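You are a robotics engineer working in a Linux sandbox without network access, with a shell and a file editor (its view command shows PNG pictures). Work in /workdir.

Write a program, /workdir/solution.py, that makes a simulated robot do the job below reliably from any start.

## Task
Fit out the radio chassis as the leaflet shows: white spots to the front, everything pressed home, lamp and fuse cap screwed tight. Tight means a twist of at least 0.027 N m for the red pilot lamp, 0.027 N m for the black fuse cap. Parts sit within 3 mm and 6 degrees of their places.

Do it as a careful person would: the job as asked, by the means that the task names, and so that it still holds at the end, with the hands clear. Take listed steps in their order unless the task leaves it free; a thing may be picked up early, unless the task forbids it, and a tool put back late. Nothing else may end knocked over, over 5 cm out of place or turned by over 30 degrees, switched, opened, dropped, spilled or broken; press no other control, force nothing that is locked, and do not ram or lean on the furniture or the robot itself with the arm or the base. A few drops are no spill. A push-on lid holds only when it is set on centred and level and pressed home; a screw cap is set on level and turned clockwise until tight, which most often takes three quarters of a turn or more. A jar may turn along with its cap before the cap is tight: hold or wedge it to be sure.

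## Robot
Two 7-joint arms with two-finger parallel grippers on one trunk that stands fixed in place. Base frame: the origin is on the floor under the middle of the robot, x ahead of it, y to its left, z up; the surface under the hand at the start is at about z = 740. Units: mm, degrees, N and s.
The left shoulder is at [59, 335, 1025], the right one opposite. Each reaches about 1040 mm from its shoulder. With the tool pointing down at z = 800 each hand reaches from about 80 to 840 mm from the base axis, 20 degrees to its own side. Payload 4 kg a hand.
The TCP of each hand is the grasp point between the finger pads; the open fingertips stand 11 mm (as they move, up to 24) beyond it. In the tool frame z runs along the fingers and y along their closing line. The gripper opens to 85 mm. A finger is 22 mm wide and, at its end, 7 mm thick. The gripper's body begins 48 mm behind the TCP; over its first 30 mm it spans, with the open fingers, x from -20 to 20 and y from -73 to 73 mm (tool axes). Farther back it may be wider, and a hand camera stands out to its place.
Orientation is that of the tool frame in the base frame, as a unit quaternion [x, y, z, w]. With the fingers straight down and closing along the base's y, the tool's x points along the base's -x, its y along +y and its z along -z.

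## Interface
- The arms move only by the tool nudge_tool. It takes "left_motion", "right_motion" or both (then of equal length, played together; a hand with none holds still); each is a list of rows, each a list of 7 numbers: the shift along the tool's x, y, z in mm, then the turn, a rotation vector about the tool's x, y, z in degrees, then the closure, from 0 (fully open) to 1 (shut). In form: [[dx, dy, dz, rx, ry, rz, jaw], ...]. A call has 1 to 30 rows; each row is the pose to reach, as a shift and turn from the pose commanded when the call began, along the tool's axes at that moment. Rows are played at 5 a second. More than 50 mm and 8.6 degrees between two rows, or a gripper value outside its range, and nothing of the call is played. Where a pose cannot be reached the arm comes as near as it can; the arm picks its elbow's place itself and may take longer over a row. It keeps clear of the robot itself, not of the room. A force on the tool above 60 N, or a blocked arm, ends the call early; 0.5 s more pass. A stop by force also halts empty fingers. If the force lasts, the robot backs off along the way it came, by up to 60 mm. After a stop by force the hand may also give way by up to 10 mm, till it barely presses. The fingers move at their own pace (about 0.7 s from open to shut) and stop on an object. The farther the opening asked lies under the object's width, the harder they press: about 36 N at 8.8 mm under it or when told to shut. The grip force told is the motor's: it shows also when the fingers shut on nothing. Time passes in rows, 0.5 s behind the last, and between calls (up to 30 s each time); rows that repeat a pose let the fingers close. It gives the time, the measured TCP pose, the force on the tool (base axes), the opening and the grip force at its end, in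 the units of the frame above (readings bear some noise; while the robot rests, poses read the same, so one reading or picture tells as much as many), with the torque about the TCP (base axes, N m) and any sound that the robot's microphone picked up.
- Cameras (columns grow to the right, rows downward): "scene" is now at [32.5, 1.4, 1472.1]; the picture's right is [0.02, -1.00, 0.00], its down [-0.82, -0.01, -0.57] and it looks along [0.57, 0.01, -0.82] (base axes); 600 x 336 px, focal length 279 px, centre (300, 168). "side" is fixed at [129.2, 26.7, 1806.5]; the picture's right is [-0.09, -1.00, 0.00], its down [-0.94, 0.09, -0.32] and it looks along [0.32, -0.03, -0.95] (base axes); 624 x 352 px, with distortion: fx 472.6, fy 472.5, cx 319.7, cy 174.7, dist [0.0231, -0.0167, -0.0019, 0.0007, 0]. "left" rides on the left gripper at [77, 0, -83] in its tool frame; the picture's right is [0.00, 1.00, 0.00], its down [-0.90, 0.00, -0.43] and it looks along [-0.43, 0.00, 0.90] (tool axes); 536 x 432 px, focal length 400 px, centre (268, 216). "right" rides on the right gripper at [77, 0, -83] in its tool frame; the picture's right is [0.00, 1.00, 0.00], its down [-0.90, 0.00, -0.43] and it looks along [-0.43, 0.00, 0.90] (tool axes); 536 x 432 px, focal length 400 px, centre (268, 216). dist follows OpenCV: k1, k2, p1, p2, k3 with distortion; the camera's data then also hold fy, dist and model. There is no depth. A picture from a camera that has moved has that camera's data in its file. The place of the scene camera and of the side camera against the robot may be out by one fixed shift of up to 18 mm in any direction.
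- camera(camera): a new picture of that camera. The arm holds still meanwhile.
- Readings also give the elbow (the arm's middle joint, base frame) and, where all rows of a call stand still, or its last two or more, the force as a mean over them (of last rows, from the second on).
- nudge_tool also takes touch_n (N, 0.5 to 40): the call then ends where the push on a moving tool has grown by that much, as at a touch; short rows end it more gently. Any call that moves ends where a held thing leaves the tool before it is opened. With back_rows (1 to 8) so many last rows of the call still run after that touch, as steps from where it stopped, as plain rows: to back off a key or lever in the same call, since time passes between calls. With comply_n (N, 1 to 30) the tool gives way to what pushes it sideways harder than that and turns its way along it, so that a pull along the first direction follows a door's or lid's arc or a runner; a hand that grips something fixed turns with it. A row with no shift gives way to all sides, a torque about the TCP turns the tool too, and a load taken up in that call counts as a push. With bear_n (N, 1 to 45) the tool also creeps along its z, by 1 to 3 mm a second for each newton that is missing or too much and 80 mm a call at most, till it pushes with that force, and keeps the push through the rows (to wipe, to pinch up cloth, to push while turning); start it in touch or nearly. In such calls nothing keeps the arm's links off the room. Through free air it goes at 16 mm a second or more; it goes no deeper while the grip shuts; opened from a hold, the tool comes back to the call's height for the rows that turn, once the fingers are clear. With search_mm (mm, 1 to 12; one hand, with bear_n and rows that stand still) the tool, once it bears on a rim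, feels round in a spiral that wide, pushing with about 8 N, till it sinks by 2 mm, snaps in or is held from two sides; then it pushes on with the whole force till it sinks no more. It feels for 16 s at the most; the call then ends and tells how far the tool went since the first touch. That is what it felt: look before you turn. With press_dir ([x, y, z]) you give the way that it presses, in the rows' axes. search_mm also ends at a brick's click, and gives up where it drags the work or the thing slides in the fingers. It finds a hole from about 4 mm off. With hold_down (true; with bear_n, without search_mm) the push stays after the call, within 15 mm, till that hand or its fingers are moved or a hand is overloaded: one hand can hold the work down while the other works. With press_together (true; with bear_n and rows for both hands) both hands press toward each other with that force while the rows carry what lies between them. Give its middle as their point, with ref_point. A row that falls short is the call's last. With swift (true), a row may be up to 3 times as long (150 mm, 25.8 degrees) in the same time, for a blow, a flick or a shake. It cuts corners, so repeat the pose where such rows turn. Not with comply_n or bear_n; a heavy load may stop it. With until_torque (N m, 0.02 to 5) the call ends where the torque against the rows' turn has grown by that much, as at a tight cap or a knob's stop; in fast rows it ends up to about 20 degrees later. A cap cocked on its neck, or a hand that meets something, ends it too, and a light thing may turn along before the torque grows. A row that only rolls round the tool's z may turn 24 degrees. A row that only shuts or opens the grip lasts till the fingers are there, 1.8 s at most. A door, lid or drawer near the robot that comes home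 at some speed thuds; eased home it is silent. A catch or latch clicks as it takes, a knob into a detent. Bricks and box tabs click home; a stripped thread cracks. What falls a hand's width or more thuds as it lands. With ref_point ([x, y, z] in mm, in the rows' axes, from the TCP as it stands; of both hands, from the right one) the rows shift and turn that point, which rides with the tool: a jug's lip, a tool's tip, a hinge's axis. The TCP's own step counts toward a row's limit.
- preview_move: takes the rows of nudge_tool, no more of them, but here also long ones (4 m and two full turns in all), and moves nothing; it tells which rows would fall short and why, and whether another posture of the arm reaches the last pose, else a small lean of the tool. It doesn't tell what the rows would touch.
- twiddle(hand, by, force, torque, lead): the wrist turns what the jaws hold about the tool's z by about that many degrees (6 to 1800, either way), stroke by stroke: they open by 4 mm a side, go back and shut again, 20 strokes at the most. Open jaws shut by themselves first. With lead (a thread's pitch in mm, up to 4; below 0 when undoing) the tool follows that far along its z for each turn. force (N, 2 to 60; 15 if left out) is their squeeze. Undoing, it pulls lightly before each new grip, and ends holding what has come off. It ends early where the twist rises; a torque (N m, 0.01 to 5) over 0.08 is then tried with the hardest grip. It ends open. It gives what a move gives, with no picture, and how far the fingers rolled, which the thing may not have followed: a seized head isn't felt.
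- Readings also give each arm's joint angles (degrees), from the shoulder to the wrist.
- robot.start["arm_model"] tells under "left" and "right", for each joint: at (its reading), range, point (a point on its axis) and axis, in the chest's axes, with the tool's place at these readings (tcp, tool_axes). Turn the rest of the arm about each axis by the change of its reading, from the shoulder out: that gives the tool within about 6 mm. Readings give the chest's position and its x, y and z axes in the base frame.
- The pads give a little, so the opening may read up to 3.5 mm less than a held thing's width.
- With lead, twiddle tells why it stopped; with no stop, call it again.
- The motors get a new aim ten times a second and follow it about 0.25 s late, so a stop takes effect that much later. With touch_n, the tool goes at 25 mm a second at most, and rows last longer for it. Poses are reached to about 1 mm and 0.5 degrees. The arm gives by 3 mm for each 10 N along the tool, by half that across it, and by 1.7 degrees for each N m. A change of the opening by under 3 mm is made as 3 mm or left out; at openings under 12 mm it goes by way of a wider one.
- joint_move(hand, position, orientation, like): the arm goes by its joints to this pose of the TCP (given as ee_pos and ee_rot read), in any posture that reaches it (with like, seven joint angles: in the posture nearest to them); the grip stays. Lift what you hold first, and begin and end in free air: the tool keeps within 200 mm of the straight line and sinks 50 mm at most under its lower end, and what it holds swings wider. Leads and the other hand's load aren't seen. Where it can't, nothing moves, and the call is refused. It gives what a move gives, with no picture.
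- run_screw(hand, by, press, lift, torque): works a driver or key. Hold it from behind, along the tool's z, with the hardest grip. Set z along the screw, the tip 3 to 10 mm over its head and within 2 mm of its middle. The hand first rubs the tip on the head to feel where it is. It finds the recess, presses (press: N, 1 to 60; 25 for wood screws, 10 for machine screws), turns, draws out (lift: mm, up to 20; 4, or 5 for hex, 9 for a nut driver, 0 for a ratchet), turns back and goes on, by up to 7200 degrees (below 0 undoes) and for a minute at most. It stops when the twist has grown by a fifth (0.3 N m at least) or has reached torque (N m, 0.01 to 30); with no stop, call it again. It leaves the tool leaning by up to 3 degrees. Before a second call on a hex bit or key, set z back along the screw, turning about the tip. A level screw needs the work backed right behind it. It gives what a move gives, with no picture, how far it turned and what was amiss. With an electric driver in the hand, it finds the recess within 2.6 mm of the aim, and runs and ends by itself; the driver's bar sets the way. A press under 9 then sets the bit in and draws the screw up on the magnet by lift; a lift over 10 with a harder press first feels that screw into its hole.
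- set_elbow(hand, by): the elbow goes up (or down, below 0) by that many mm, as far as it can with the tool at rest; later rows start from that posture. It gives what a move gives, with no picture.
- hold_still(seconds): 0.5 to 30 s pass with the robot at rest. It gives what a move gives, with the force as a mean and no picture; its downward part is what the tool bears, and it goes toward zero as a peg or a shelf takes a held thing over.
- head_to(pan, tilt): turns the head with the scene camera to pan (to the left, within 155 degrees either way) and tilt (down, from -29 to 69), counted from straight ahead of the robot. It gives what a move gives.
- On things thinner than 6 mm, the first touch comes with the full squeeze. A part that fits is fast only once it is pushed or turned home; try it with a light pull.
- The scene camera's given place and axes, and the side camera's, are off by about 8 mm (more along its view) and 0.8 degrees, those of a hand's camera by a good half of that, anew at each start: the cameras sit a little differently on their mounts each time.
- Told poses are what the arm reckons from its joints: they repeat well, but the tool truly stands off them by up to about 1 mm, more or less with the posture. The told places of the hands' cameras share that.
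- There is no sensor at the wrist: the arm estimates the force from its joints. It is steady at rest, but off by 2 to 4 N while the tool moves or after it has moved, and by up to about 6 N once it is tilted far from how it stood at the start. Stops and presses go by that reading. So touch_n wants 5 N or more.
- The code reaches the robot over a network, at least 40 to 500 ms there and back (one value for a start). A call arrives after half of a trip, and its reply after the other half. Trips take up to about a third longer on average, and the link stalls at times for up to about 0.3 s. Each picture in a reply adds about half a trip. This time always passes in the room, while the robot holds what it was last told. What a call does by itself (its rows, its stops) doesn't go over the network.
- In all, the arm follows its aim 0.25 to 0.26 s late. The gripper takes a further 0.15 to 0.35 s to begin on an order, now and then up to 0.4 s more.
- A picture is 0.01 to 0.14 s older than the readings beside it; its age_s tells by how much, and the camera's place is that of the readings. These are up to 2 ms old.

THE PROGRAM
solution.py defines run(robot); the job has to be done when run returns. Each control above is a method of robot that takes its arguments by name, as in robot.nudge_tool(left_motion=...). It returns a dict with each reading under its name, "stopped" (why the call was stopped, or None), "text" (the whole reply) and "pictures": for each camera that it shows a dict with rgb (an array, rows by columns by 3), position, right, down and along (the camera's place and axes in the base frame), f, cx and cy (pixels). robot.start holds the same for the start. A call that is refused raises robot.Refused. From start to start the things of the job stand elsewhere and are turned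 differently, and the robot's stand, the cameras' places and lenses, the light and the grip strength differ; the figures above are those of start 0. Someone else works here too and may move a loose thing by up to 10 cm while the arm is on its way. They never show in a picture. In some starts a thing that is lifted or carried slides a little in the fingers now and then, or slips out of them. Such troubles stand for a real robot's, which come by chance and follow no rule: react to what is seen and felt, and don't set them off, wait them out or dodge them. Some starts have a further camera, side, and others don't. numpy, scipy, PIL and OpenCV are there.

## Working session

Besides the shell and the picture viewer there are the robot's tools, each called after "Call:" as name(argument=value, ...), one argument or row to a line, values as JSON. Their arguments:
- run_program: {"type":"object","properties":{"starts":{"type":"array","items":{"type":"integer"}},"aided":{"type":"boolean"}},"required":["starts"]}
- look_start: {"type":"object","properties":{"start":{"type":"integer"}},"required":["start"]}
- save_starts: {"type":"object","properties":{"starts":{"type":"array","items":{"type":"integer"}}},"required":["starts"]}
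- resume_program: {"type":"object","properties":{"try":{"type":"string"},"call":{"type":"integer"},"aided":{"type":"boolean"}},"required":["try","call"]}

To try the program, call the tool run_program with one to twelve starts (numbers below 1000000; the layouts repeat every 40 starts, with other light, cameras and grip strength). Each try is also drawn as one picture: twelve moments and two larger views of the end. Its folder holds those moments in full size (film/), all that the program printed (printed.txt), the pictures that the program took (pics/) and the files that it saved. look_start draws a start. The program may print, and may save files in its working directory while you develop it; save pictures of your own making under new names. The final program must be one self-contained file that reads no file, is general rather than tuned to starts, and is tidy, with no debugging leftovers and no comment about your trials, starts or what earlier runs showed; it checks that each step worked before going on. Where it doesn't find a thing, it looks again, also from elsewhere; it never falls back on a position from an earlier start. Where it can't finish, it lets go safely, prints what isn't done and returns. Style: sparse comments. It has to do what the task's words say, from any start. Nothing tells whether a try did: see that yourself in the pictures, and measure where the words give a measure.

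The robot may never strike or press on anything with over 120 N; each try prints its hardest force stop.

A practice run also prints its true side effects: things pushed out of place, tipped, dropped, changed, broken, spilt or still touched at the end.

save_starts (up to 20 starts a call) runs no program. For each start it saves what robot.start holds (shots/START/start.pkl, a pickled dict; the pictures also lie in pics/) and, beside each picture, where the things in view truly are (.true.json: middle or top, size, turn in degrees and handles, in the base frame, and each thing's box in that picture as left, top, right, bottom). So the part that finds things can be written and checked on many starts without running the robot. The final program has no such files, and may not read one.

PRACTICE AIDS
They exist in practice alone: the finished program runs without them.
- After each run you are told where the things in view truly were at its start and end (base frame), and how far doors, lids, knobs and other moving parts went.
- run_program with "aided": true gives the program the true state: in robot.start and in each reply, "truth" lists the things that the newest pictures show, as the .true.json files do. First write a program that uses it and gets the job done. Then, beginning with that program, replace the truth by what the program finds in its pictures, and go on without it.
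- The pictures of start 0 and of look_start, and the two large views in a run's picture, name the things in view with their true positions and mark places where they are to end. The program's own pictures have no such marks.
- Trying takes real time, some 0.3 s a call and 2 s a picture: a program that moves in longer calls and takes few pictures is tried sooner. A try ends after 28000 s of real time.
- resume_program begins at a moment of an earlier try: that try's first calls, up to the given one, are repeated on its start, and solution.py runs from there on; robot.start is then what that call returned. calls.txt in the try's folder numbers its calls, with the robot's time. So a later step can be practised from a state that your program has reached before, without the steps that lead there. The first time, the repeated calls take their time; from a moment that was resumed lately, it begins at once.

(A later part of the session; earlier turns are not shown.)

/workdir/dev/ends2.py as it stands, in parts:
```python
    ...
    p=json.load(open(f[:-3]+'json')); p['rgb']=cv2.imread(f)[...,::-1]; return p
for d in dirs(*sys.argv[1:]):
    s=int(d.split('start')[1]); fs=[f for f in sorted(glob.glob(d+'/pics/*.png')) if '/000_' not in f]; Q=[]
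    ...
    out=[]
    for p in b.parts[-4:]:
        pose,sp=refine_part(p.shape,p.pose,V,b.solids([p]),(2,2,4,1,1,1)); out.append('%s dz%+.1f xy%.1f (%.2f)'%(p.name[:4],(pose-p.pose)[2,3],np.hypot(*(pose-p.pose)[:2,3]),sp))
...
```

Call:
run_program(
  starts=[3001,3003,3008,3013,3015,3018,3021,3025,3029,3030,3034,3037],
)

```text
start 3001: the program ran to its end; ended at 1583 s after 629 calls; force stops 0; side effects: none; picture: runs/028_start3001/film.png
truly, at the start (base frame, mm): radio chassis middle [470.0, 7.0, 793.0], turned -95.0 degrees; black fuse cap middle [392.0, -354.0, 762.0], turned -98.0 degrees; red pilot lamp middle [404.0, -275.0, 764.0], turned -98.0 degrees; tuning knob middle [319.0, -302.0, 768.0], turned -98.0 degrees; small radio knob middle [331.0, -223.0, 768.0], turned -98.0 degrees; small radio knob middle [307.0, -382.0, 768.0], turned -98.0 degrees; black crystal holder middle [476.0, 520.0, 750.0], turned 41.0 degrees; orange capacitor middle [451.0, 279.0, 782.0], turned -106.0 degrees; green plug-in coil middle [485.0, 394.0, 778.0], turned -106.0 degrees; yellow plug-in coil middle [468.0, 337.0, 778.0], turned -106.0 degrees; blue plug-in coil middle [310.0, 472.0, 754.0], turned -93.0 degrees; screening can middle [499.0, -248.0, 791.0], turned -98.0 degrees; screening can middle [487.0, -328.0, 791.0], turned -98.0 degrees; screening can middle [475.0, -407.0, 791.0], turned -98.0 degrees; red radio valve middle [342.0, 197.0, 756.0], turned 92.0 degrees; gold radio valve middle [588.0, 426.0, 793.0], turned -106.0 degrees
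truly, at the end (base frame, mm): radio chassis middle [470.0, 7.0, 793.0], turned -95.0 degrees; black fuse cap middle [446.0, -129.0, 809.0], turned -70.0 degrees; red pilot lamp middle [397.0, -43.0, 812.0], turned 6.0 degrees; tuning knob middle [413.0, 135.0, 807.0], turned -41.0 degrees; small radio knob middle [407.0, 73.0, 807.0], turned -69.0 degrees; small radio knob middle [402.0, 17.0, 807.0], turned -47.0 degrees; black crystal holder middle [394.0, -105.0, 804.0], turned -95.0 degrees; orange capacitor middle [456.0, -80.0, 818.0], turned -95.0 degrees; green plug-in coil middle [480.0, 129.0, 813.0], turned -95.0 degrees; yellow plug-in coil middle [474.0, 57.0, 813.0], turned -95.0 degrees; blue plug-in coil middle [468.0, -15.0, 813.0], turned -95.0 degrees; screening can middle [480.0, 129.0, 826.0], turned -59.0 degrees; screening can middle [474.0, 57.0, 826.0], turned -61.0 degrees; screening can middle [468.0, -15.0, 826.0], turned -52.0 degrees; red radio valve middle [547.0, 129.0, 829.0], turned -95.0 degrees; gold radio valve middle [541.0, 68.0, 829.0], turned -95.0 degrees
blue coil: it slipped out of the fingers
All parts are fitted.

start 3003: the program ran to its end; ended at 1267 s after 559 calls; force stops 0; side effects: none; picture: runs/028_start3003/film.png
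truly, at the start (base frame, mm): radio chassis middle [552.0, 3.0, 793.0], turned -81.0 degrees; black fuse cap middle [574.0, -368.0, 762.0], turned -73.0 degrees; red pilot lamp middle [551.0, -291.0, 764.0], turned -73.0 degrees; tuning knob middle [486.0, -353.0, 768.0], turned -73.0 degrees; small radio knob middle [463.0, -276.0, 768.0], turned -73.0 degrees; small radio knob middle [509.0, -429.0, 768.0], turned -73.0 degrees; black crystal holder middle [309.0, 348.0, 756.0], turned -81.0 degrees; orange capacitor middle [477.0, 224.0, 782.0], turned -81.0 degrees; green plug-in coil middle [459.0, 343.0, 778.0], turned -81.0 degrees; yellow plug-in coil middle [309.0, 244.0, 754.0], turned 177.0 degrees; blue plug-in coil middle [402.0, 469.0, 754.0], turned -123.0 degrees; screening can middle [626.0, -227.0, 791.0], turned -73.0 degrees; screening can middle [649.0, -303.0, 791.0], turned -73.0 degrees; screening can middle [672.0, -380.0, 791.0], turned -73.0 degrees; red radio valve middle [557.0, 298.0, 793.0], turned -81.0 degrees; gold radio valve middle [502.0, 506.0, 756.0], turned -175.0 degrees
truly, at the end (base frame, mm): radio chassis middle [552.0, 3.0, 793.0], turned -81.0 degrees; black fuse cap middle [561.0, -135.0, 809.0], turned -40.0 degrees; red pilot lamp middle [493.0, -63.0, 812.0], turned -28.0 degrees; tuning knob middle [466.0, 113.0, 807.0], turned -27.0 degrees; small radio knob middle [475.0, 52.0, 807.0], turned -41.0 degrees; small radio knob middle [484.0, -3.0, 807.0], turned -18.0 degrees; black crystal holder middle [504.0, -124.0, 804.0], turned 99.0 degrees; orange capacitor middle [559.0, -85.0, 818.0], turned -81.0 degrees; green plug-in coil middle [533.0, 124.0, 813.0], turned -81.0 degrees; yellow plug-in coil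 middle [544.0, 53.0, 813.0], turned -81.0 degrees; blue plug-in coil middle [555.0, -19.0, 813.0], turned -81.0 degrees; screening can middle [544.0, 53.0, 826.0], turned -52.0 degrees; screening can middle [533.0, 124.0, 826.0], turned -35.0 degrees; screening can middle [555.0, -19.0, 826.0], turned -30.0 degrees; red radio valve middle [597.0, 140.0, 829.0], turned -81.0 degrees; gold radio valve middle [606.0, 80.0, 829.0], turned -81.0 degrees
All parts are fitted.

start 3008: the program ran to its end; ended at 1572 s after 605 calls; force stops 0; side effects: none; picture: runs/028_start3008/film.png
truly, at the start (base frame, mm): radio chassis middle [613.0, -73.0, 793.0], turned -85.0 degrees; black fuse cap middle [616.0, -449.0, 762.0], turned -75.0 degrees; red pilot lamp middle [594.0, -372.0, 764.0], turned -75.0 degrees; tuning knob middle [528.0, -431.0, 768.0], turned -75.0 degrees; small radio knob middle [507.0, -354.0, 768.0], turned -75.0 degrees; small radio knob middle [549.0, -509.0, 768.0], turned -75.0 degrees; black crystal holder middle [742.0, 209.0, 750.0], turned 27.0 degrees; orange capacitor middle [553.0, 153.0, 782.0], turned -85.0 degrees; green plug-in coil middle [384.0, 275.0, 754.0], turned 169.0 degrees; yellow plug-in coil middle [733.0, 267.0, 754.0], turned 80.0 degrees; blue plug-in coil middle [391.0, 208.0, 754.0], turned -8.0 degrees; screening can middle [671.0, -309.0, 791.0], turned -75.0 degrees; screening can middle [692.0, -386.0, 791.0], turned -75.0 degrees; screening can middle [713.0, -464.0, 791.0], turned -75.0 degrees; red radio valve middle [739.0, 353.0, 756.0], turned 4.0 degrees; gold radio valve middle [627.0, 340.0, 793.0], turned -85.0 degrees
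truly, at the end (base frame, mm): radio chassis middle [613.0, -73.0, 793.0], turned -85.0 degrees; black fuse cap middle [613.0, -211.0, 809.0], turned -44.0 degrees; red pilot lamp middle [550.0, -134.0, 812.0], turned 27.0 degrees; tuning knob middle [535.0, 43.0, 807.0], turned -17.0 degrees; small radio knob middle [540.0, -19.0, 807.0], turned -39.0 degrees; small radio knob middle [545.0, -75.0, 807.0], turned 18.0 degrees; black crystal holder middle [557.0, -196.0, 804.0], turned -85.0 degrees; orange capacitor middle [615.0, -161.0, 818.0], turned -85.0 degrees; green plug-in coil middle [603.0, 49.0, 813.0], turned -85.0 degrees; yellow plug-in coil middle [609.0, -23.0, 813.0], turned -85.0 degrees; blue plug-in coil middle [615.0, -95.0, 813.0], turned -85.0 degrees; screening can middle [609.0, -23.0, 826.0], turned -45.0 degrees; screening can middle [603.0, 49.0, 826.0], turned -42.0 degrees; screening can middle [615.0, -95.0, 826.0], turned -44.0 degrees; red radio valve middle [668.0, 60.0, 829.0], turned -85.0 degrees; gold radio valve middle [673.0, 0.0, 829.0], turned -85.0 degrees
tone knob: the fingers did not close on it
All parts are fitted.

start 3013: the program ran to its end; ended at 1389 s after 574 calls; force stops 0; side effects: none; picture: runs/028_start3013/film.png
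truly, at the start (base frame, mm): radio chassis middle [577.0, -162.0, 793.0], turned -4.0 degrees; black fuse cap middle [468.0, -476.0, 762.0], turned -105.0 degrees; red pilot lamp middle [489.0, -399.0, 764.0], turned -105.0 degrees; tuning knob middle [402.0, -416.0, 768.0], turned -105.0 degrees; small radio knob middle [422.0, -339.0, 768.0], turned -105.0 degrees; small radio knob middle [381.0, -494.0, 768.0], turned -105.0 degrees; black crystal holder middle [530.0, 169.0, 768.0], turned -104.0 degrees; orange capacitor middle [602.0, 89.0, 782.0], turned -104.0 degrees; green plug-in coil middle [806.0, 264.0, 754.0], turned -3.0 degrees; yellow plug-in coil middle [573.0, -28.0, 754.0], turned -146.0 degrees; blue plug-in coil middle [772.0, -2.0, 754.0], turned 167.0 degrees; screening can middle [587.0, -383.0, 791.0], turned -105.0 degrees; screening can middle [566.0, -461.0, 791.0], turned -105.0 degrees; screening can middle [545.0, -538.0, 791.0], turned -105.0 degrees; red radio valve middle [806.0, 137.0, 756.0], turned 146.0 degrees; gold radio valve middle [733.0, 241.0, 793.0], turned -104.0 degrees
truly, at the end (base frame, mm): radio chassis middle [577.0, -162.0, 793.0], turned -4.0 degrees; tuning knob middle [450.0, -221.0, 807.0], turned -72.0 degrees; small radio knob middle [512.0, -225.0, 807.0], turned -93.0 degrees; small radio knob middle [568.0, -229.0, 807.0], turned -67.0 degrees; black crystal holder middle [690.0, -236.0, 803.0], turned 176.0 degrees; orange capacitor middle [664.0, -174.0, 818.0], turned -4.0 degrees; green plug-in coil middle [455.0, -153.0, 813.0], turned -4.0 degrees; yellow plug-in coil middle [527.0, -158.0, 813.0], turned -4.0 degrees; blue plug-in coil middle [599.0, -163.0, 813.0], turned -4.0 degrees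; screening can middle [599.0, -163.0, 826.0], turned -91.0 degrees; screening can middle [455.0, -153.0, 826.0], turned -66.0 degrees; screening can middle [527.0, -158.0, 826.0], turned -59.0 degrees; red radio valve middle [454.0, -86.0, 829.0], turned -4.0 degrees; gold radio valve middle [515.0, -91.0, 828.0], turned -4.0 degrees; grey radio valve middle [576.0, -95.0, 834.0], turned -4.0 degrees; clear radio valve middle [637.0, -100.0, 838.0], turned -4.0 degrees
All parts are fitted.

start 3015: the program ran to its end; ended at 1173 s after 543 calls; force stops 0; side effects: none; picture: runs/028_start3015/film.png
truly, at the start (base frame, mm): radio chassis middle [626.0, 13.0, 793.0], turned -86.0 degrees; black fuse cap middle [605.0, -349.0, 762.0], turned -89.0 degrees; red pilot lamp middle [604.0, -269.0, 764.0], turned -89.0 degrees; tuning knob middle [524.0, -310.0, 768.0], turned -89.0 degrees; small radio knob middle [523.0, -230.0, 768.0], turned -89.0 degrees; small radio knob middle [525.0, -390.0, 768.0], turned -89.0 degrees; black crystal holder middle [422.0, 307.0, 755.0], turned -46.0 degrees; orange capacitor middle [655.0, 317.0, 782.0], turned 4.0 degrees; green plug-in coil middle [414.0, 361.0, 754.0], turned -12.0 degrees; yellow plug-in coil middle [424.0, 189.0, 754.0], turned -175.0 degrees; blue plug-in coil middle [475.0, 305.0, 778.0], turned 4.0 degrees; screening can middle [693.0, -228.0, 791.0], turned -89.0 degrees; screening can middle [694.0, -308.0, 791.0], turned -89.0 degrees; screening can middle [695.0, -388.0, 791.0], turned -89.0 degrees; red radio valve middle [589.0, 403.0, 793.0], turned 4.0 degrees; gold radio valve middle [700.0, 469.0, 756.0], turned -102.0 degrees
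truly, at the end (base frame, mm): radio chassis middle [626.0, 13.0, 793.0], turned -86.0 degrees; black fuse cap middle [623.0, -126.0, 809.0], turned -69.0 degrees; red pilot lamp middle [562.0, -48.0, 812.0], turned -4.0 degrees; tuning knob middle [550.0, 130.0, 807.0], turned -46.0 degrees; small radio knob middle [554.0, 68.0, 807.0], turned -69.0 degrees; small radio knob middle [558.0, 12.0, 807.0], turned -45.0 degrees; black crystal holder middle [568.0, -109.0, 803.0], turned 94.0 degrees; orange capacitor middle [626.0, -76.0, 818.0], turned -86.0 degrees; green plug-in coil middle [618.0, 134.0, 813.0], turned -86.0 degrees; yellow plug-in coil middle [623.0, 62.0, 813.0], turned -86.0 degrees; blue plug-in coil middle [627.0, -9.0, 813.0], turned -86.0 degrees; screening can middle [627.0, -9.0, 826.0], turned -70.0 degrees; screening can middle [618.0, 134.0, 826.0], turned -46.0 degrees; screening can middle [623.0, 62.0, 826.0], turned -46.0 degrees; red radio valve middle [683.0, 144.0, 829.0], turned -86.0 degrees; gold radio valve middle [687.0, 84.0, 829.0], turned -86.0 degrees
All parts are fitted.

start 3018: the program ran to its end; ended at 1101 s after 536 calls; force stops 0; side effects: none; picture: runs/028_start3018/film.png
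truly, at the start (base frame, mm): radio chassis middle [484.0, -159.0, 793.0], turned -97.0 degrees; black fuse cap middle [394.0, -513.0, 762.0], turned -96.0 degrees; red pilot lamp middle [402.0, -433.0, 764.0], turned -96.0 degrees; tuning knob middle [318.0, -465.0, 768.0], turned -96.0 degrees; small radio knob middle [326.0, -385.0, 768.0], turned -96.0 degrees; small radio knob middle [311.0, -545.0, 768.0], turned -96.0 degrees; black crystal holder middle [327.0, 221.0, 750.0], turned 134.0 degrees; orange capacitor middle [471.0, 74.0, 782.0], turned -97.0 degrees; green plug-in coil middle [485.0, 193.0, 778.0], turned -97.0 degrees; yellow plug-in coil middle [527.0, 318.0, 754.0], turned 62.0 degrees; blue plug-in coil middle [407.0, 341.0, 754.0], turned 77.0 degrees; screening can middle [495.0, -402.0, 791.0], turned -96.0 degrees; screening can middle [488.0, -482.0, 791.0], turned -96.0 degrees; screening can middle [480.0, -561.0, 791.0], turned -96.0 degrees; red radio valve middle [567.0, 123.0, 793.0], turned -97.0 degrees; gold radio valve middle [581.0, 243.0, 793.0], turned -97.0 degrees
truly, at the end (base frame, mm): radio chassis middle [484.0, -159.0, 793.0], turned -97.0 degrees; black fuse cap middle [456.0, -295.0, 809.0], turned -68.0 degrees; red pilot lamp middle [410.0, -207.0, 812.0], turned -135.0 degrees; tuning knob middle [431.0, -30.0, 807.0], turned -34.0 degrees; small radio knob middle [424.0, -91.0, 807.0], turned -42.0 degrees; small radio knob middle [417.0, -147.0, 807.0], turned -25.0 degrees; black crystal holder middle [405.0, -268.0, 804.0], turned -97.0 degrees; orange capacitor middle [468.0, -246.0, 818.0], turned -97.0 degrees; green plug-in coil middle [498.0, -38.0, 813.0], turned -97.0 degrees; yellow plug-in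 coil middle [490.0, -109.0, 813.0], turned -97.0 degrees; blue plug-in coil middle [482.0, -181.0, 813.0], turned -97.0 degrees; screening can middle [490.0, -109.0, 826.0], turned -56.0 degrees; screening can middle [498.0, -38.0, 826.0], turned -44.0 degrees; screening can middle [481.0, -181.0, 826.0], turned -33.0 degrees; red radio valve middle [565.0, -39.0, 829.0], turned -97.0 degrees; gold radio valve middle [557.0, -100.0, 829.0], turned -97.0 degrees
clear valve: it is not where it was
All parts are fitted.

start 3021: the program ran to its end; ended at 1155 s after 558 calls; force stops 0; side effects: none; picture: runs/028_start3021/film.png
truly, at the start (base frame, mm): radio chassis middle [584.0, -51.0, 793.0], turned -178.0 degrees; black fuse cap middle [584.0, -355.0, 762.0], turned -78.0 degrees; red pilot lamp middle [567.0, -277.0, 764.0], turned -78.0 degrees; tuning knob middle [497.0, -333.0, 768.0], turned -78.0 degrees; small radio knob middle [480.0, -255.0, 768.0], turned -78.0 degrees; small radio knob middle [514.0, -411.0, 768.0], turned -78.0 degrees; black crystal holder middle [463.0, 167.0, 756.0], turned 10.0 degrees; orange capacitor middle [687.0, 437.0, 755.0], turned 16.0 degrees; green plug-in coil middle [357.0, 365.0, 754.0], turned -39.0 degrees; yellow plug-in coil middle [542.0, 280.0, 778.0], turned -87.0 degrees; blue plug-in coil middle [414.0, 461.0, 754.0], turned -105.0 degrees; screening can middle [646.0, -219.0, 791.0], turned -78.0 degrees; screening can middle [663.0, -297.0, 791.0], turned -78.0 degrees; screening can middle [680.0, -375.0, 791.0], turned -78.0 degrees; red radio valve middle [632.0, 284.0, 793.0], turned -87.0 degrees; gold radio valve middle [627.0, 404.0, 793.0], turned -87.0 degrees
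truly, at the end (base frame, mm): radio chassis middle [584.0, -51.0, 793.0], turned -178.0 degrees; black fuse cap middle [445.0, -44.0, 809.0], turned -45.0 degrees; red pilot lamp middle [525.0, 15.0, 812.0], turned 21.0 degrees; tuning knob middle [703.0, 22.0, 807.0], turned -112.0 degrees; small radio knob middle [641.0, 20.0, 807.0], turned -56.0 degrees; small radio knob middle [585.0, 17.0, 807.0], turned -30.0 degrees; black crystal holder middle [463.0, 10.0, 804.0], turned -178.0 degrees; orange capacitor middle [495.0, -49.0, 818.0], turned -178.0 degrees; green plug-in coil middle [705.0, -46.0, 813.0], turned -178.0 degrees; yellow plug-in coil middle [634.0, -49.0, 813.0], turned -178.0 degrees; blue plug-in coil middle [562.0, -52.0, 813.0], turned -178.0 degrees; screening can middle [562.0, -52.0, 826.0], turned -66.0 degrees; screening can middle [705.0, -46.0, 826.0], turned -79.0 degrees; screening can middle [634.0, -49.0, 826.0], turned -51.0 degrees; red radio valve middle [714.0, -111.0, 829.0], turned -178.0 degrees; gold radio valve middle [653.0, -114.0, 829.0], turned -178.0 degrees
All parts are fitted.

start 3025: the program ran to its end; ended at 1175 s after 528 calls; force stops 0; side effects: none; picture: runs/028_start3025/film.png
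truly, at the start (base frame, mm): radio chassis middle [533.0, -92.0, 793.0], turned -166.0 degrees; black fuse cap middle [526.0, -426.0, 762.0], turned -92.0 degrees; red pilot lamp middle [529.0, -346.0, 764.0], turned -92.0 degrees; tuning knob middle [448.0, -383.0, 768.0], turned -92.0 degrees; small radio knob middle [451.0, -303.0, 768.0], turned -92.0 degrees; small radio knob middle [445.0, -463.0, 768.0], turned -92.0 degrees; black crystal holder middle [401.0, 229.0, 768.0], turned -85.0 degrees; orange capacitor middle [674.0, 168.0, 755.0], turned -179.0 degrees; green plug-in coil middle [476.0, 440.0, 754.0], turned 91.0 degrees; yellow plug-in coil middle [491.0, 237.0, 778.0], turned -85.0 degrees; blue plug-in coil middle [480.0, 356.0, 778.0], turned -85.0 degrees; screening can middle [621.0, -309.0, 791.0], turned -92.0 degrees; screening can middle [618.0, -389.0, 791.0], turned -92.0 degrees; screening can middle [615.0, -469.0, 791.0], turned -92.0 degrees; red radio valve middle [581.0, 245.0, 793.0], turned -85.0 degrees; gold radio valve middle [614.0, 436.0, 756.0], turned 103.0 degrees
truly, at the end (base frame, mm): radio chassis middle [533.0, -92.0, 793.0], turned -166.0 degrees; black fuse cap middle [396.0, -114.0, 809.0], turned -50.0 degrees; red pilot lamp middle [462.0, -40.0, 812.0], turned 21.0 degrees; tuning knob middle [635.0, 3.0, 807.0], turned -57.0 degrees; small radio knob middle [574.0, -12.0, 807.0], turned -59.0 degrees; small radio knob middle [520.0, -25.0, 807.0], turned -39.0 degrees; black crystal holder middle [402.0, -56.0, 804.0], turned -166.0 degrees; orange capacitor middle [446.0, -108.0, 818.0], turned -166.0 degrees; green plug-in coil middle [651.0, -63.0, 813.0], turned -166.0 degrees; screening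 can middle [581.0, -80.0, 826.0], turned -71.0 degrees; screening can middle [651.0, -63.0, 826.0], turned -63.0 degrees; screening can middle [511.0, -97.0, 826.0], turned -57.0 degrees; red radio valve middle [673.0, -125.0, 829.0], turned -166.0 degrees; gold radio valve middle [613.0, -140.0, 829.0], turned -166.0 degrees; grey radio valve middle [554.0, -155.0, 834.0], turned -166.0 degrees; clear radio valve middle [495.0, -169.0, 838.0], turned -166.0 degrees
All parts are fitted.

start 3029: the program ran to its end; ended at 1370 s after 643 calls; force stops 0; side effects: none; picture: runs/028_start3029/film.png
truly, at the start (base frame, mm): radio chassis middle [608.0, -14.0, 793.0], turned -75.0 degrees; black fuse cap middle [674.0, -372.0, 762.0], turned -71.0 degrees; red pilot lamp middle [647.0, -297.0, 764.0], turned -71.0 degrees; tuning knob middle [585.0, -361.0, 768.0], turned -71.0 degrees; small radio knob middle [558.0, -285.0, 768.0], turned -71.0 degrees; small radio knob middle [611.0, -436.0, 768.0], turned -71.0 degrees; black crystal holder middle [362.0, 139.0, 750.0], turned -145.0 degrees; orange capacitor middle [511.0, 198.0, 782.0], turned -75.0 degrees; green plug-in coil middle [481.0, 314.0, 778.0], turned -75.0 degrees; yellow plug-in coil middle [734.0, 353.0, 754.0], turned 48.0 degrees; blue plug-in coil middle [341.0, 408.0, 754.0], turned 81.0 degrees; screening can middle [719.0, -229.0, 791.0], turned -71.0 degrees; screening can middle [745.0, -305.0, 791.0], turned -71.0 degrees; screening can middle [772.0, -380.0, 791.0], turned -71.0 degrees; red radio valve middle [491.0, 481.0, 756.0], turned 90.0 degrees; gold radio valve middle [639.0, 422.0, 756.0], turned -157.0 degrees
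truly, at the end (base frame, mm): radio chassis middle [608.0, -14.0, 793.0], turned -75.0 degrees; black fuse cap middle [631.0, -151.0, 809.0], turned -50.0 degrees; red pilot lamp middle [557.0, -86.0, 812.0], turned -35.0 degrees; tuning knob middle [511.0, 86.0, 807.0], turned -23.0 degrees; small radio knob middle [527.0, 26.0, 807.0], turned -39.0 degrees; small radio knob middle [541.0, -28.0, 807.0], turned -36.0 degrees; black crystal holder middle [574.0, -145.0, 804.0], turned -75.0 degrees; orange capacitor middle [625.0, -101.0, 818.0], turned -75.0 degrees; green plug-in coil middle [577.0, 104.0, 813.0], turned -75.0 degrees; yellow plug-in coil middle [595.0, 34.0, 813.0], turned -75.0 degrees; blue plug-in coil middle [614.0, -36.0, 813.0], turned -75.0 degrees; screening can middle [595.0, 34.0, 826.0], turned -42.0 degrees; screening can middle [577.0, 104.0, 826.0], turned -40.0 degrees; screening can middle [614.0, -36.0, 826.0], turned -42.0 degrees; red radio valve middle [640.0, 126.0, 829.0], turned -75.0 degrees; gold radio valve middle [655.0, 67.0, 829.0], turned -75.0 degrees
blue coil: joint_move was refused: it found no way there; nothing moved
All parts are fitted.

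start 3030: the program ran to its end; ended at 1064 s after 498 calls; force stops 0; side effects: none; picture: runs/028_start3030/film.png
truly, at the start (base frame, mm): radio chassis middle [678.0, -17.0, 793.0], turned -85.0 degrees; black fuse cap middle [672.0, -366.0, 762.0], turned -83.0 degrees; red pilot lamp middle [663.0, -287.0, 764.0], turned -83.0 degrees; tuning knob middle [588.0, -336.0, 768.0], turned -83.0 degrees; small radio knob middle [578.0, -257.0, 768.0], turned -83.0 degrees; small radio knob middle [598.0, -415.0, 768.0], turned -83.0 degrees; black crystal holder middle [614.0, 276.0, 768.0], turned -163.0 degrees; orange capacitor middle [619.0, 209.0, 782.0], turned -85.0 degrees; green plug-in coil middle [609.0, 328.0, 778.0], turned -85.0 degrees; yellow plug-in coil middle [511.0, 482.0, 754.0], turned -117.0 degrees; blue plug-in coil middle [600.0, 481.0, 754.0], turned -88.0 degrees; screening can middle [747.0, -236.0, 791.0], turned -83.0 degrees; screening can middle [757.0, -316.0, 791.0], turned -83.0 degrees; screening can middle [766.0, -395.0, 791.0], turned -83.0 degrees; red radio valve middle [704.0, 276.0, 793.0], turned -85.0 degrees; gold radio valve middle [694.0, 395.0, 793.0], turned -85.0 degrees
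truly, at the end (base frame, mm): radio chassis middle [678.0, -17.0, 793.0], turned -85.0 degrees; black fuse cap middle [677.0, -156.0, 809.0], turned -57.0 degrees; red pilot lamp middle [615.0, -79.0, 812.0], turned -131.0 degrees; tuning knob middle [600.0, 99.0, 807.0], turned -51.0 degrees; small radio knob middle [610.0, -19.0, 807.0], turned -65.0 degrees; small radio knob middle [605.0, 37.0, 807.0], turned -48.0 degrees; black crystal holder middle [622.0, -141.0, 804.0], turned 95.0 degrees; orange capacitor middle [680.0, -106.0, 818.0], turned -85.0 degrees; green plug-in coil middle [668.0, 104.0, 813.0], turned -85.0 degrees; yellow plug-in coil middle [674.0, 32.0, 813.0], turned -85.0 degrees; blue plug-in coil middle [680.0, -39.0, 813.0], turned -85.0 degrees; screening can middle [680.0, -39.0, 826.0], turned -73.0 degrees; screening can middle [668.0, 104.0, 826.0], turned -45.0 degrees; screening can middle [674.0, 32.0, 826.0], turned -66.0 degrees; red radio valve middle [733.0, 116.0, 829.0], turned -85.0 degrees; gold radio valve middle [738.0, 55.0, 829.0], turned -85.0 degrees
All parts are fitted.

start 3034: the program ran to its end; ended at 1138 s after 551 calls; force stops 0; side effects: none; picture: runs/028_start3034/film.png
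truly, at the start (base frame, mm): radio chassis middle [478.0, -32.0, 793.0], turned -97.0 degrees; black fuse cap middle [384.0, -371.0, 762.0], turned -95.0 degrees; red pilot lamp middle [391.0, -291.0, 764.0], turned -95.0 degrees; tuning knob middle [308.0, -324.0, 768.0], turned -95.0 degrees; small radio knob middle [315.0, -244.0, 768.0], turned -95.0 degrees; small radio knob middle [300.0, -403.0, 768.0], turned -95.0 degrees; black crystal holder middle [638.0, 381.0, 756.0], turned 82.0 degrees; orange capacitor middle [319.0, 354.0, 755.0], turned -179.0 degrees; green plug-in coil middle [482.0, 320.0, 778.0], turned -97.0 degrees; yellow plug-in coil middle [655.0, 124.0, 754.0], turned 129.0 degrees; blue plug-in coil middle [306.0, 213.0, 754.0], turned 175.0 degrees; screening can middle [485.0, -260.0, 791.0], turned -95.0 degrees; screening can middle [477.0, -340.0, 791.0], turned -95.0 degrees; screening can middle [469.0, -419.0, 791.0], turned -95.0 degrees; red radio valve middle [563.0, 250.0, 793.0], turned -97.0 degrees; gold radio valve middle [659.0, 286.0, 756.0], turned -80.0 degrees
truly, at the end (base frame, mm): radio chassis middle [478.0, -32.0, 793.0], turned -97.0 degrees; black fuse cap middle [449.0, -168.0, 809.0], turned -59.0 degrees; red pilot lamp middle [403.0, -79.0, 812.0], turned 19.0 degrees; tuning knob middle [425.0, 97.0, 807.0], turned -21.0 degrees; small radio knob middle [418.0, 36.0, 807.0], turned -66.0 degrees; small radio knob middle [411.0, -20.0, 807.0], turned -25.0 degrees; black crystal holder middle [398.0, -141.0, 803.0], turned -97.0 degrees; orange capacitor middle [461.0, -119.0, 818.0], turned -97.0 degrees; green plug-in coil middle [493.0, 89.0, 813.0], turned -97.0 degrees; yellow plug-in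 coil middle [484.0, 18.0, 813.0], turned -97.0 degrees; blue plug-in coil middle [475.0, -54.0, 813.0], turned -97.0 degrees; screening can middle [484.0, 18.0, 826.0], turned -70.0 degrees; screening can middle [493.0, 89.0, 826.0], turned -66.0 degrees; screening can middle [475.0, -54.0, 826.0], turned -57.0 degrees; red radio valve middle [559.0, 86.0, 829.0], turned -97.0 degrees; gold radio valve middle [552.0, 26.0, 829.0], turned -97.0 degrees
All parts are fitted.

start 3037: the program ran to its end; ended at 1228 s after 571 calls; force stops 0; side effects: none; picture: runs/028_start3037/film.png
truly, at the start (base frame, mm): radio chassis middle [578.0, -76.0, 793.0], turned -2.0 degrees; black fuse cap middle [630.0, -416.0, 762.0], turned -72.0 degrees; red pilot lamp middle [605.0, -340.0, 764.0], turned -72.0 degrees; tuning knob middle [541.0, -403.0, 768.0], turned -72.0 degrees; small radio knob middle [516.0, -327.0, 768.0], turned -72.0 degrees; small radio knob middle [566.0, -479.0, 768.0], turned -72.0 degrees; black crystal holder middle [640.0, 245.0, 756.0], turned 107.0 degrees; orange capacitor middle [328.0, 134.0, 755.0], turned 102.0 degrees; green plug-in coil middle [311.0, 242.0, 754.0], turned 170.0 degrees; yellow plug-in coil middle [496.0, 211.0, 778.0], turned -77.0 degrees; blue plug-in coil middle [483.0, 266.0, 778.0], turned 89.0 degrees; screening can middle [678.0, -274.0, 791.0], turned -72.0 degrees; screening can middle [703.0, -350.0, 791.0], turned -72.0 degrees; screening can middle [728.0, -426.0, 791.0], turned -72.0 degrees; red radio valve middle [584.0, 231.0, 793.0], turned -77.0 degrees; gold radio valve middle [424.0, 382.0, 756.0], turned -68.0 degrees
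truly, at the end (base frame, mm): radio chassis middle [578.0, -76.0, 793.0], turned -2.0 degrees; black fuse cap middle [715.0, -92.0, 809.0], turned -39.0 degrees; red pilot lamp middle [632.0, -145.0, 812.0], turned 24.0 degrees; tuning knob middle [454.0, -139.0, 807.0], turned -40.0 degrees; small radio knob middle [516.0, -142.0, 807.0], turned -54.0 degrees; small radio knob middle [572.0, -143.0, 807.0], turned -31.0 degrees; black crystal holder middle [693.0, -146.0, 804.0], turned 178.0 degrees; orange capacitor middle [666.0, -85.0, 818.0], turned -2.0 degrees; green plug-in coil middle [456.0, -72.0, 813.0], turned -2.0 degrees; yellow plug-in coil middle [528.0, -74.0, 813.0], turned -2.0 degrees; blue plug-in coil middle [600.0, -76.0, 813.0], turned -2.0 degrees; screening can middle [600.0, -76.0, 826.0], turned -48.0 degrees; screening can middle [456.0, -72.0, 826.0], turned -32.0 degrees; screening can middle [528.0, -74.0, 826.0], turned -38.0 degrees; red radio valve middle [452.0, -5.0, 829.0], turned -2.0 degrees; gold radio valve middle [513.0, -7.0, 829.0], turned -2.0 degrees
All parts are fitted.
```

```bash
cd /workdir/dev && timeout 560 python ends2.py 028 2>&1 | tail -20
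```

```text
3001 clea dz+0.7 xy1.5 (0.59) grey dz+0.0 xy0.9 (0.58) gold dz+2.1 xy0.4 (0.66) red  dz+0.5 xy0.9 (0.70)
3003 clea dz+0.0 xy1.5 (0.70) grey dz-0.1 xy0.6 (0.70) gold dz+1.4 xy0.7 (0.78) red  dz+0.7 xy1.2 (0.78)
3008 clea dz-0.1 xy1.0 (0.66) grey dz-0.4 xy0.4 (0.71) gold dz+1.5 xy0.8 (0.79) red  dz+0.6 xy0.6 (0.77)
3013 clea dz+0.1 xy0.8 (0.61) grey dz-0.3 xy1.0 (0.67) gold dz+1.2 xy0.8 (0.74) red  dz+0.7 xy0.2 (0.70)
3015 clea dz-0.1 xy1.1 (0.67) grey dz-0.5 xy1.0 (0.74) gold dz+1.0 xy0.9 (0.77) red  dz+0.7 xy0.7 (0.80)
3018 clea dz+0.1 xy1.6 (0.68) grey dz-0.3 xy1.1 (0.71) gold dz+1.3 xy0.8 (0.77) red  dz+1.1 xy0.9 (0.77)
3021 clea dz+0.3 xy1.3 (0.60) grey dz-0.4 xy0.6 (0.68) gold dz+1.4 xy0.5 (0.74) red  dz+0.9 xy0.9 (0.71)
3025 clea dz+0.3 xy0.8 (0.57) grey dz-0.3 xy0.2 (0.63) gold dz+1.1 xy0.7 (0.75) red  dz+1.5 xy0.8 (0.71)
3029 clea dz+0.8 xy1.3 (0.59) grey dz-0.1 xy0.4 (0.66) gold dz+1.8 xy0.7 (0.74) red  dz+0.4 xy1.1 (0.68)
3030 clea dz+0.3 xy0.6 (0.59) grey dz+0.4 xy1.1 (0.55) gold dz+2.1 xy0.8 (0.71) red  dz+0.5 xy1.1 (0.72)
3034 clea dz+0.3 xy1.0 (0.60) grey dz-0.3 xy0.7 (0.64) gold dz+1.5 xy0.2 (0.70) red  dz+0.3 xy0.8 (0.78)
3037 clea dz+1.0 xy0.6 (0.65) grey dz-0.1 xy0.8 (0.66) gold dz+1.9 xy0.3 (0.67) red  dz+1.3 xy0.6 (0.74)
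```

View /workdir/pics/m.png

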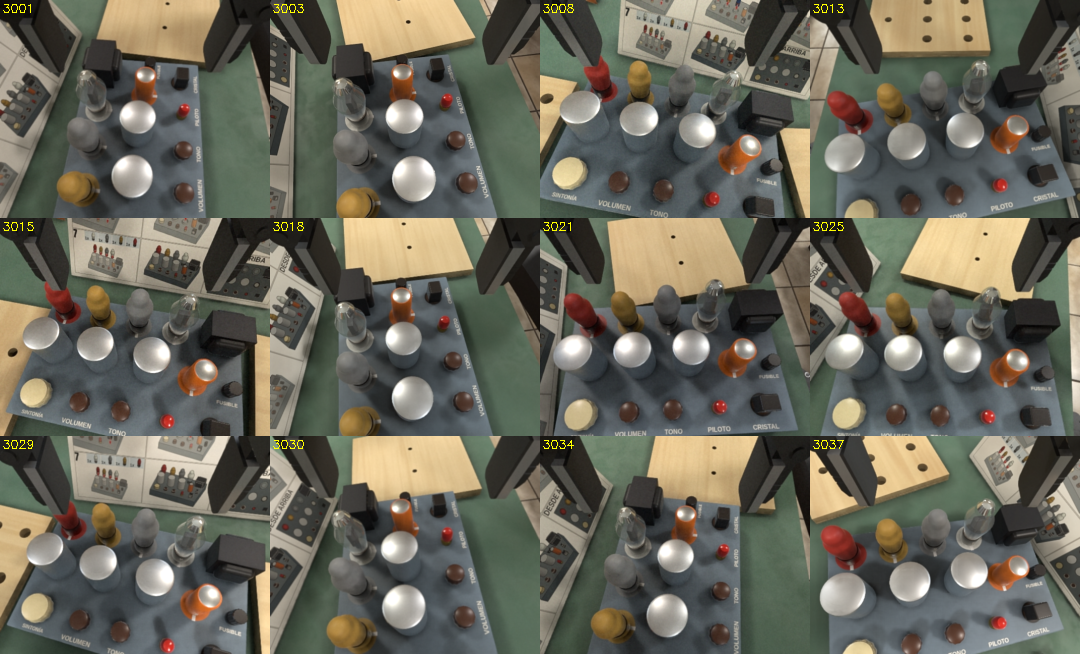

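View /workdir/runs/028_start3013/film.png

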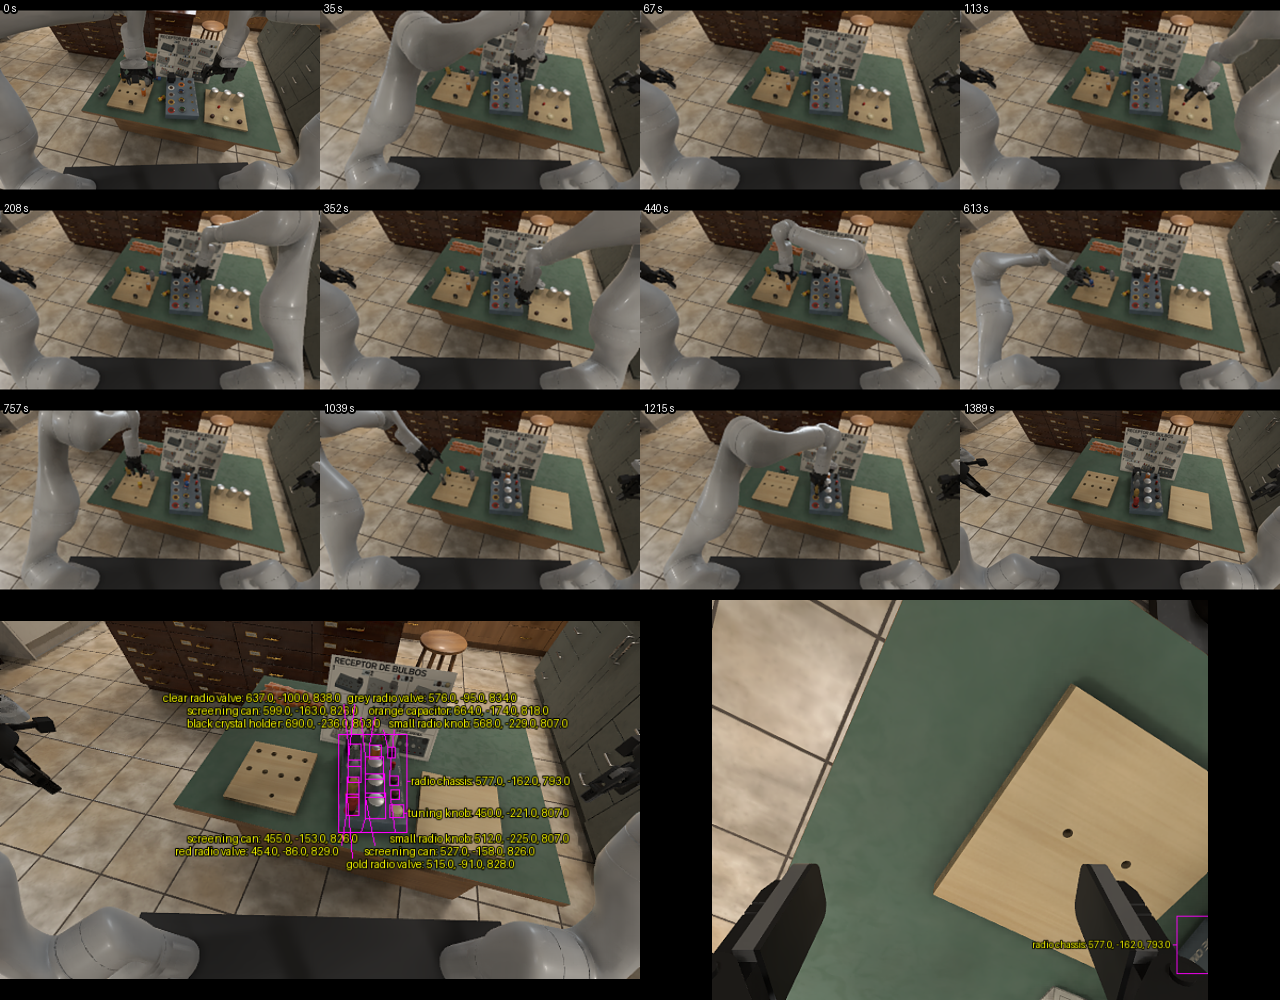

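```bash
cd /workdir/dev && sed -e 's/for p in b.parts\[-4:\]:/for p in b.parts[:5]:/' -e 's/^for d in dirs(\*sys.argv\[1:\]):/for d in ["\/workdir\/runs\/028_start3013","\/workdir\/runs\/028_start3037"]:/' -e 's/^mont(.*$//' ends2.py > ends3.py && timeout 300 python ends3.py; cd ../runs/028_start3025; ls; ls film; ls pics | grep png | tr '\n' ' ' | cut -c1-2500; grep -c . calls.txt
```

```text
3013 pilo dz-0.5 xy0.5 (0.84) fuse dz-0.3 xy0.1 (0.77) tuni dz+0.0 xy0.7 (0.85) volu dz+0.7 xy0.5 (0.59) tone dz+1.2 xy0.2 (0.59)
3037 pilo dz+1.7 xy0.2 (0.88) fuse dz+1.6 xy1.6 (0.75) tuni dz+1.3 xy0.4 (0.79) volu dz+2.1 xy0.4 (0.61) tone dz+1.8 xy0.4 (0.58)
calls.txt
film
film.png
pics
printed.txt
solution.py
00_0s.png
01_20s.png
02_62s.png
03_91s.png
04_119s.png
05_298s.png
06_373s.png
07_512s.png
08_635s.png
09_787s.png
10_1076s.png
11_1175s.png
000_left.png 000_right.png 000_scene.png 000_side.png 005_scene.png 008_left.png 010_left.png 013_left.png 015_left.png 018_left.png 022_left.png 025_left.png 027_left.png 030_left.png 032_left.png 035_left.png 037_left.png 041_right.png 044_right.png 046_right.png 049_right.png 051_right.png 055_right.png 057_right.png 060_right.png 062_right.png 065_right.png 072_right.png 091_right.png 097_right.png 114_right.png 121_right.png 123_right.png 131_right.png 147_right.png 153_right.png 170_right.png 176_right.png 196_left.png 199_left.png 201_left.png 209_left.png 219_left.png 221_left.png 223_left.png 229_left.png 240_left.png 246_left.png 257_left.png 261_left.png 268_left.png 280_left.png 282_left.png 289_left.png 301_left.png 304_left.png 307_left.png 315_left.png 323_left.png 326_left.png 333_left.png 347_right.png 354_right.png 368_right.png 375_right.png 390_right.png 396_right.png 412_left.png 414_left.png 416_left.png 423_left.png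 432_left.png 434_left.png 436_left.png 443_left.png 454_left.png 457_left.png 459_left.png 465_left.png 473_left.png 476_left.png 478_left.png 484_left.png 492_left.png 496_left.png 502_left.png 512_left.png 514_left.png 516_left.png 522_left.png 531_left.png 533_left.png 539_left.png 549_left.png 551_left.png 559_left.png 569_left.png 571_left.png 573_left.png 
528
```

```bash
cd /workdir/runs/028_start3025/pics && python -c "
import cv2,numpy as np
I=[cv2.imread(f)[::-1,::-1] for f in ['333_left.png','354_right.png','375_right.png']]
cv2.imwrite('/workdir/pics/coils_3025.png',np.hstack(I))"
```

```text
(no output)
```

View /workdir/pics/coils_3025.png

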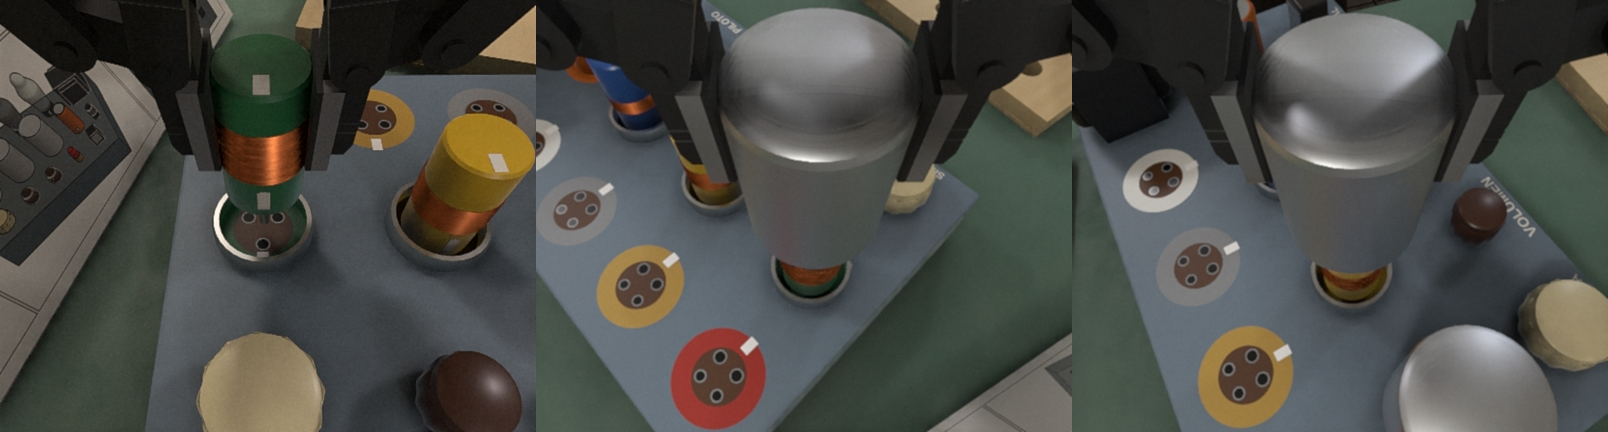

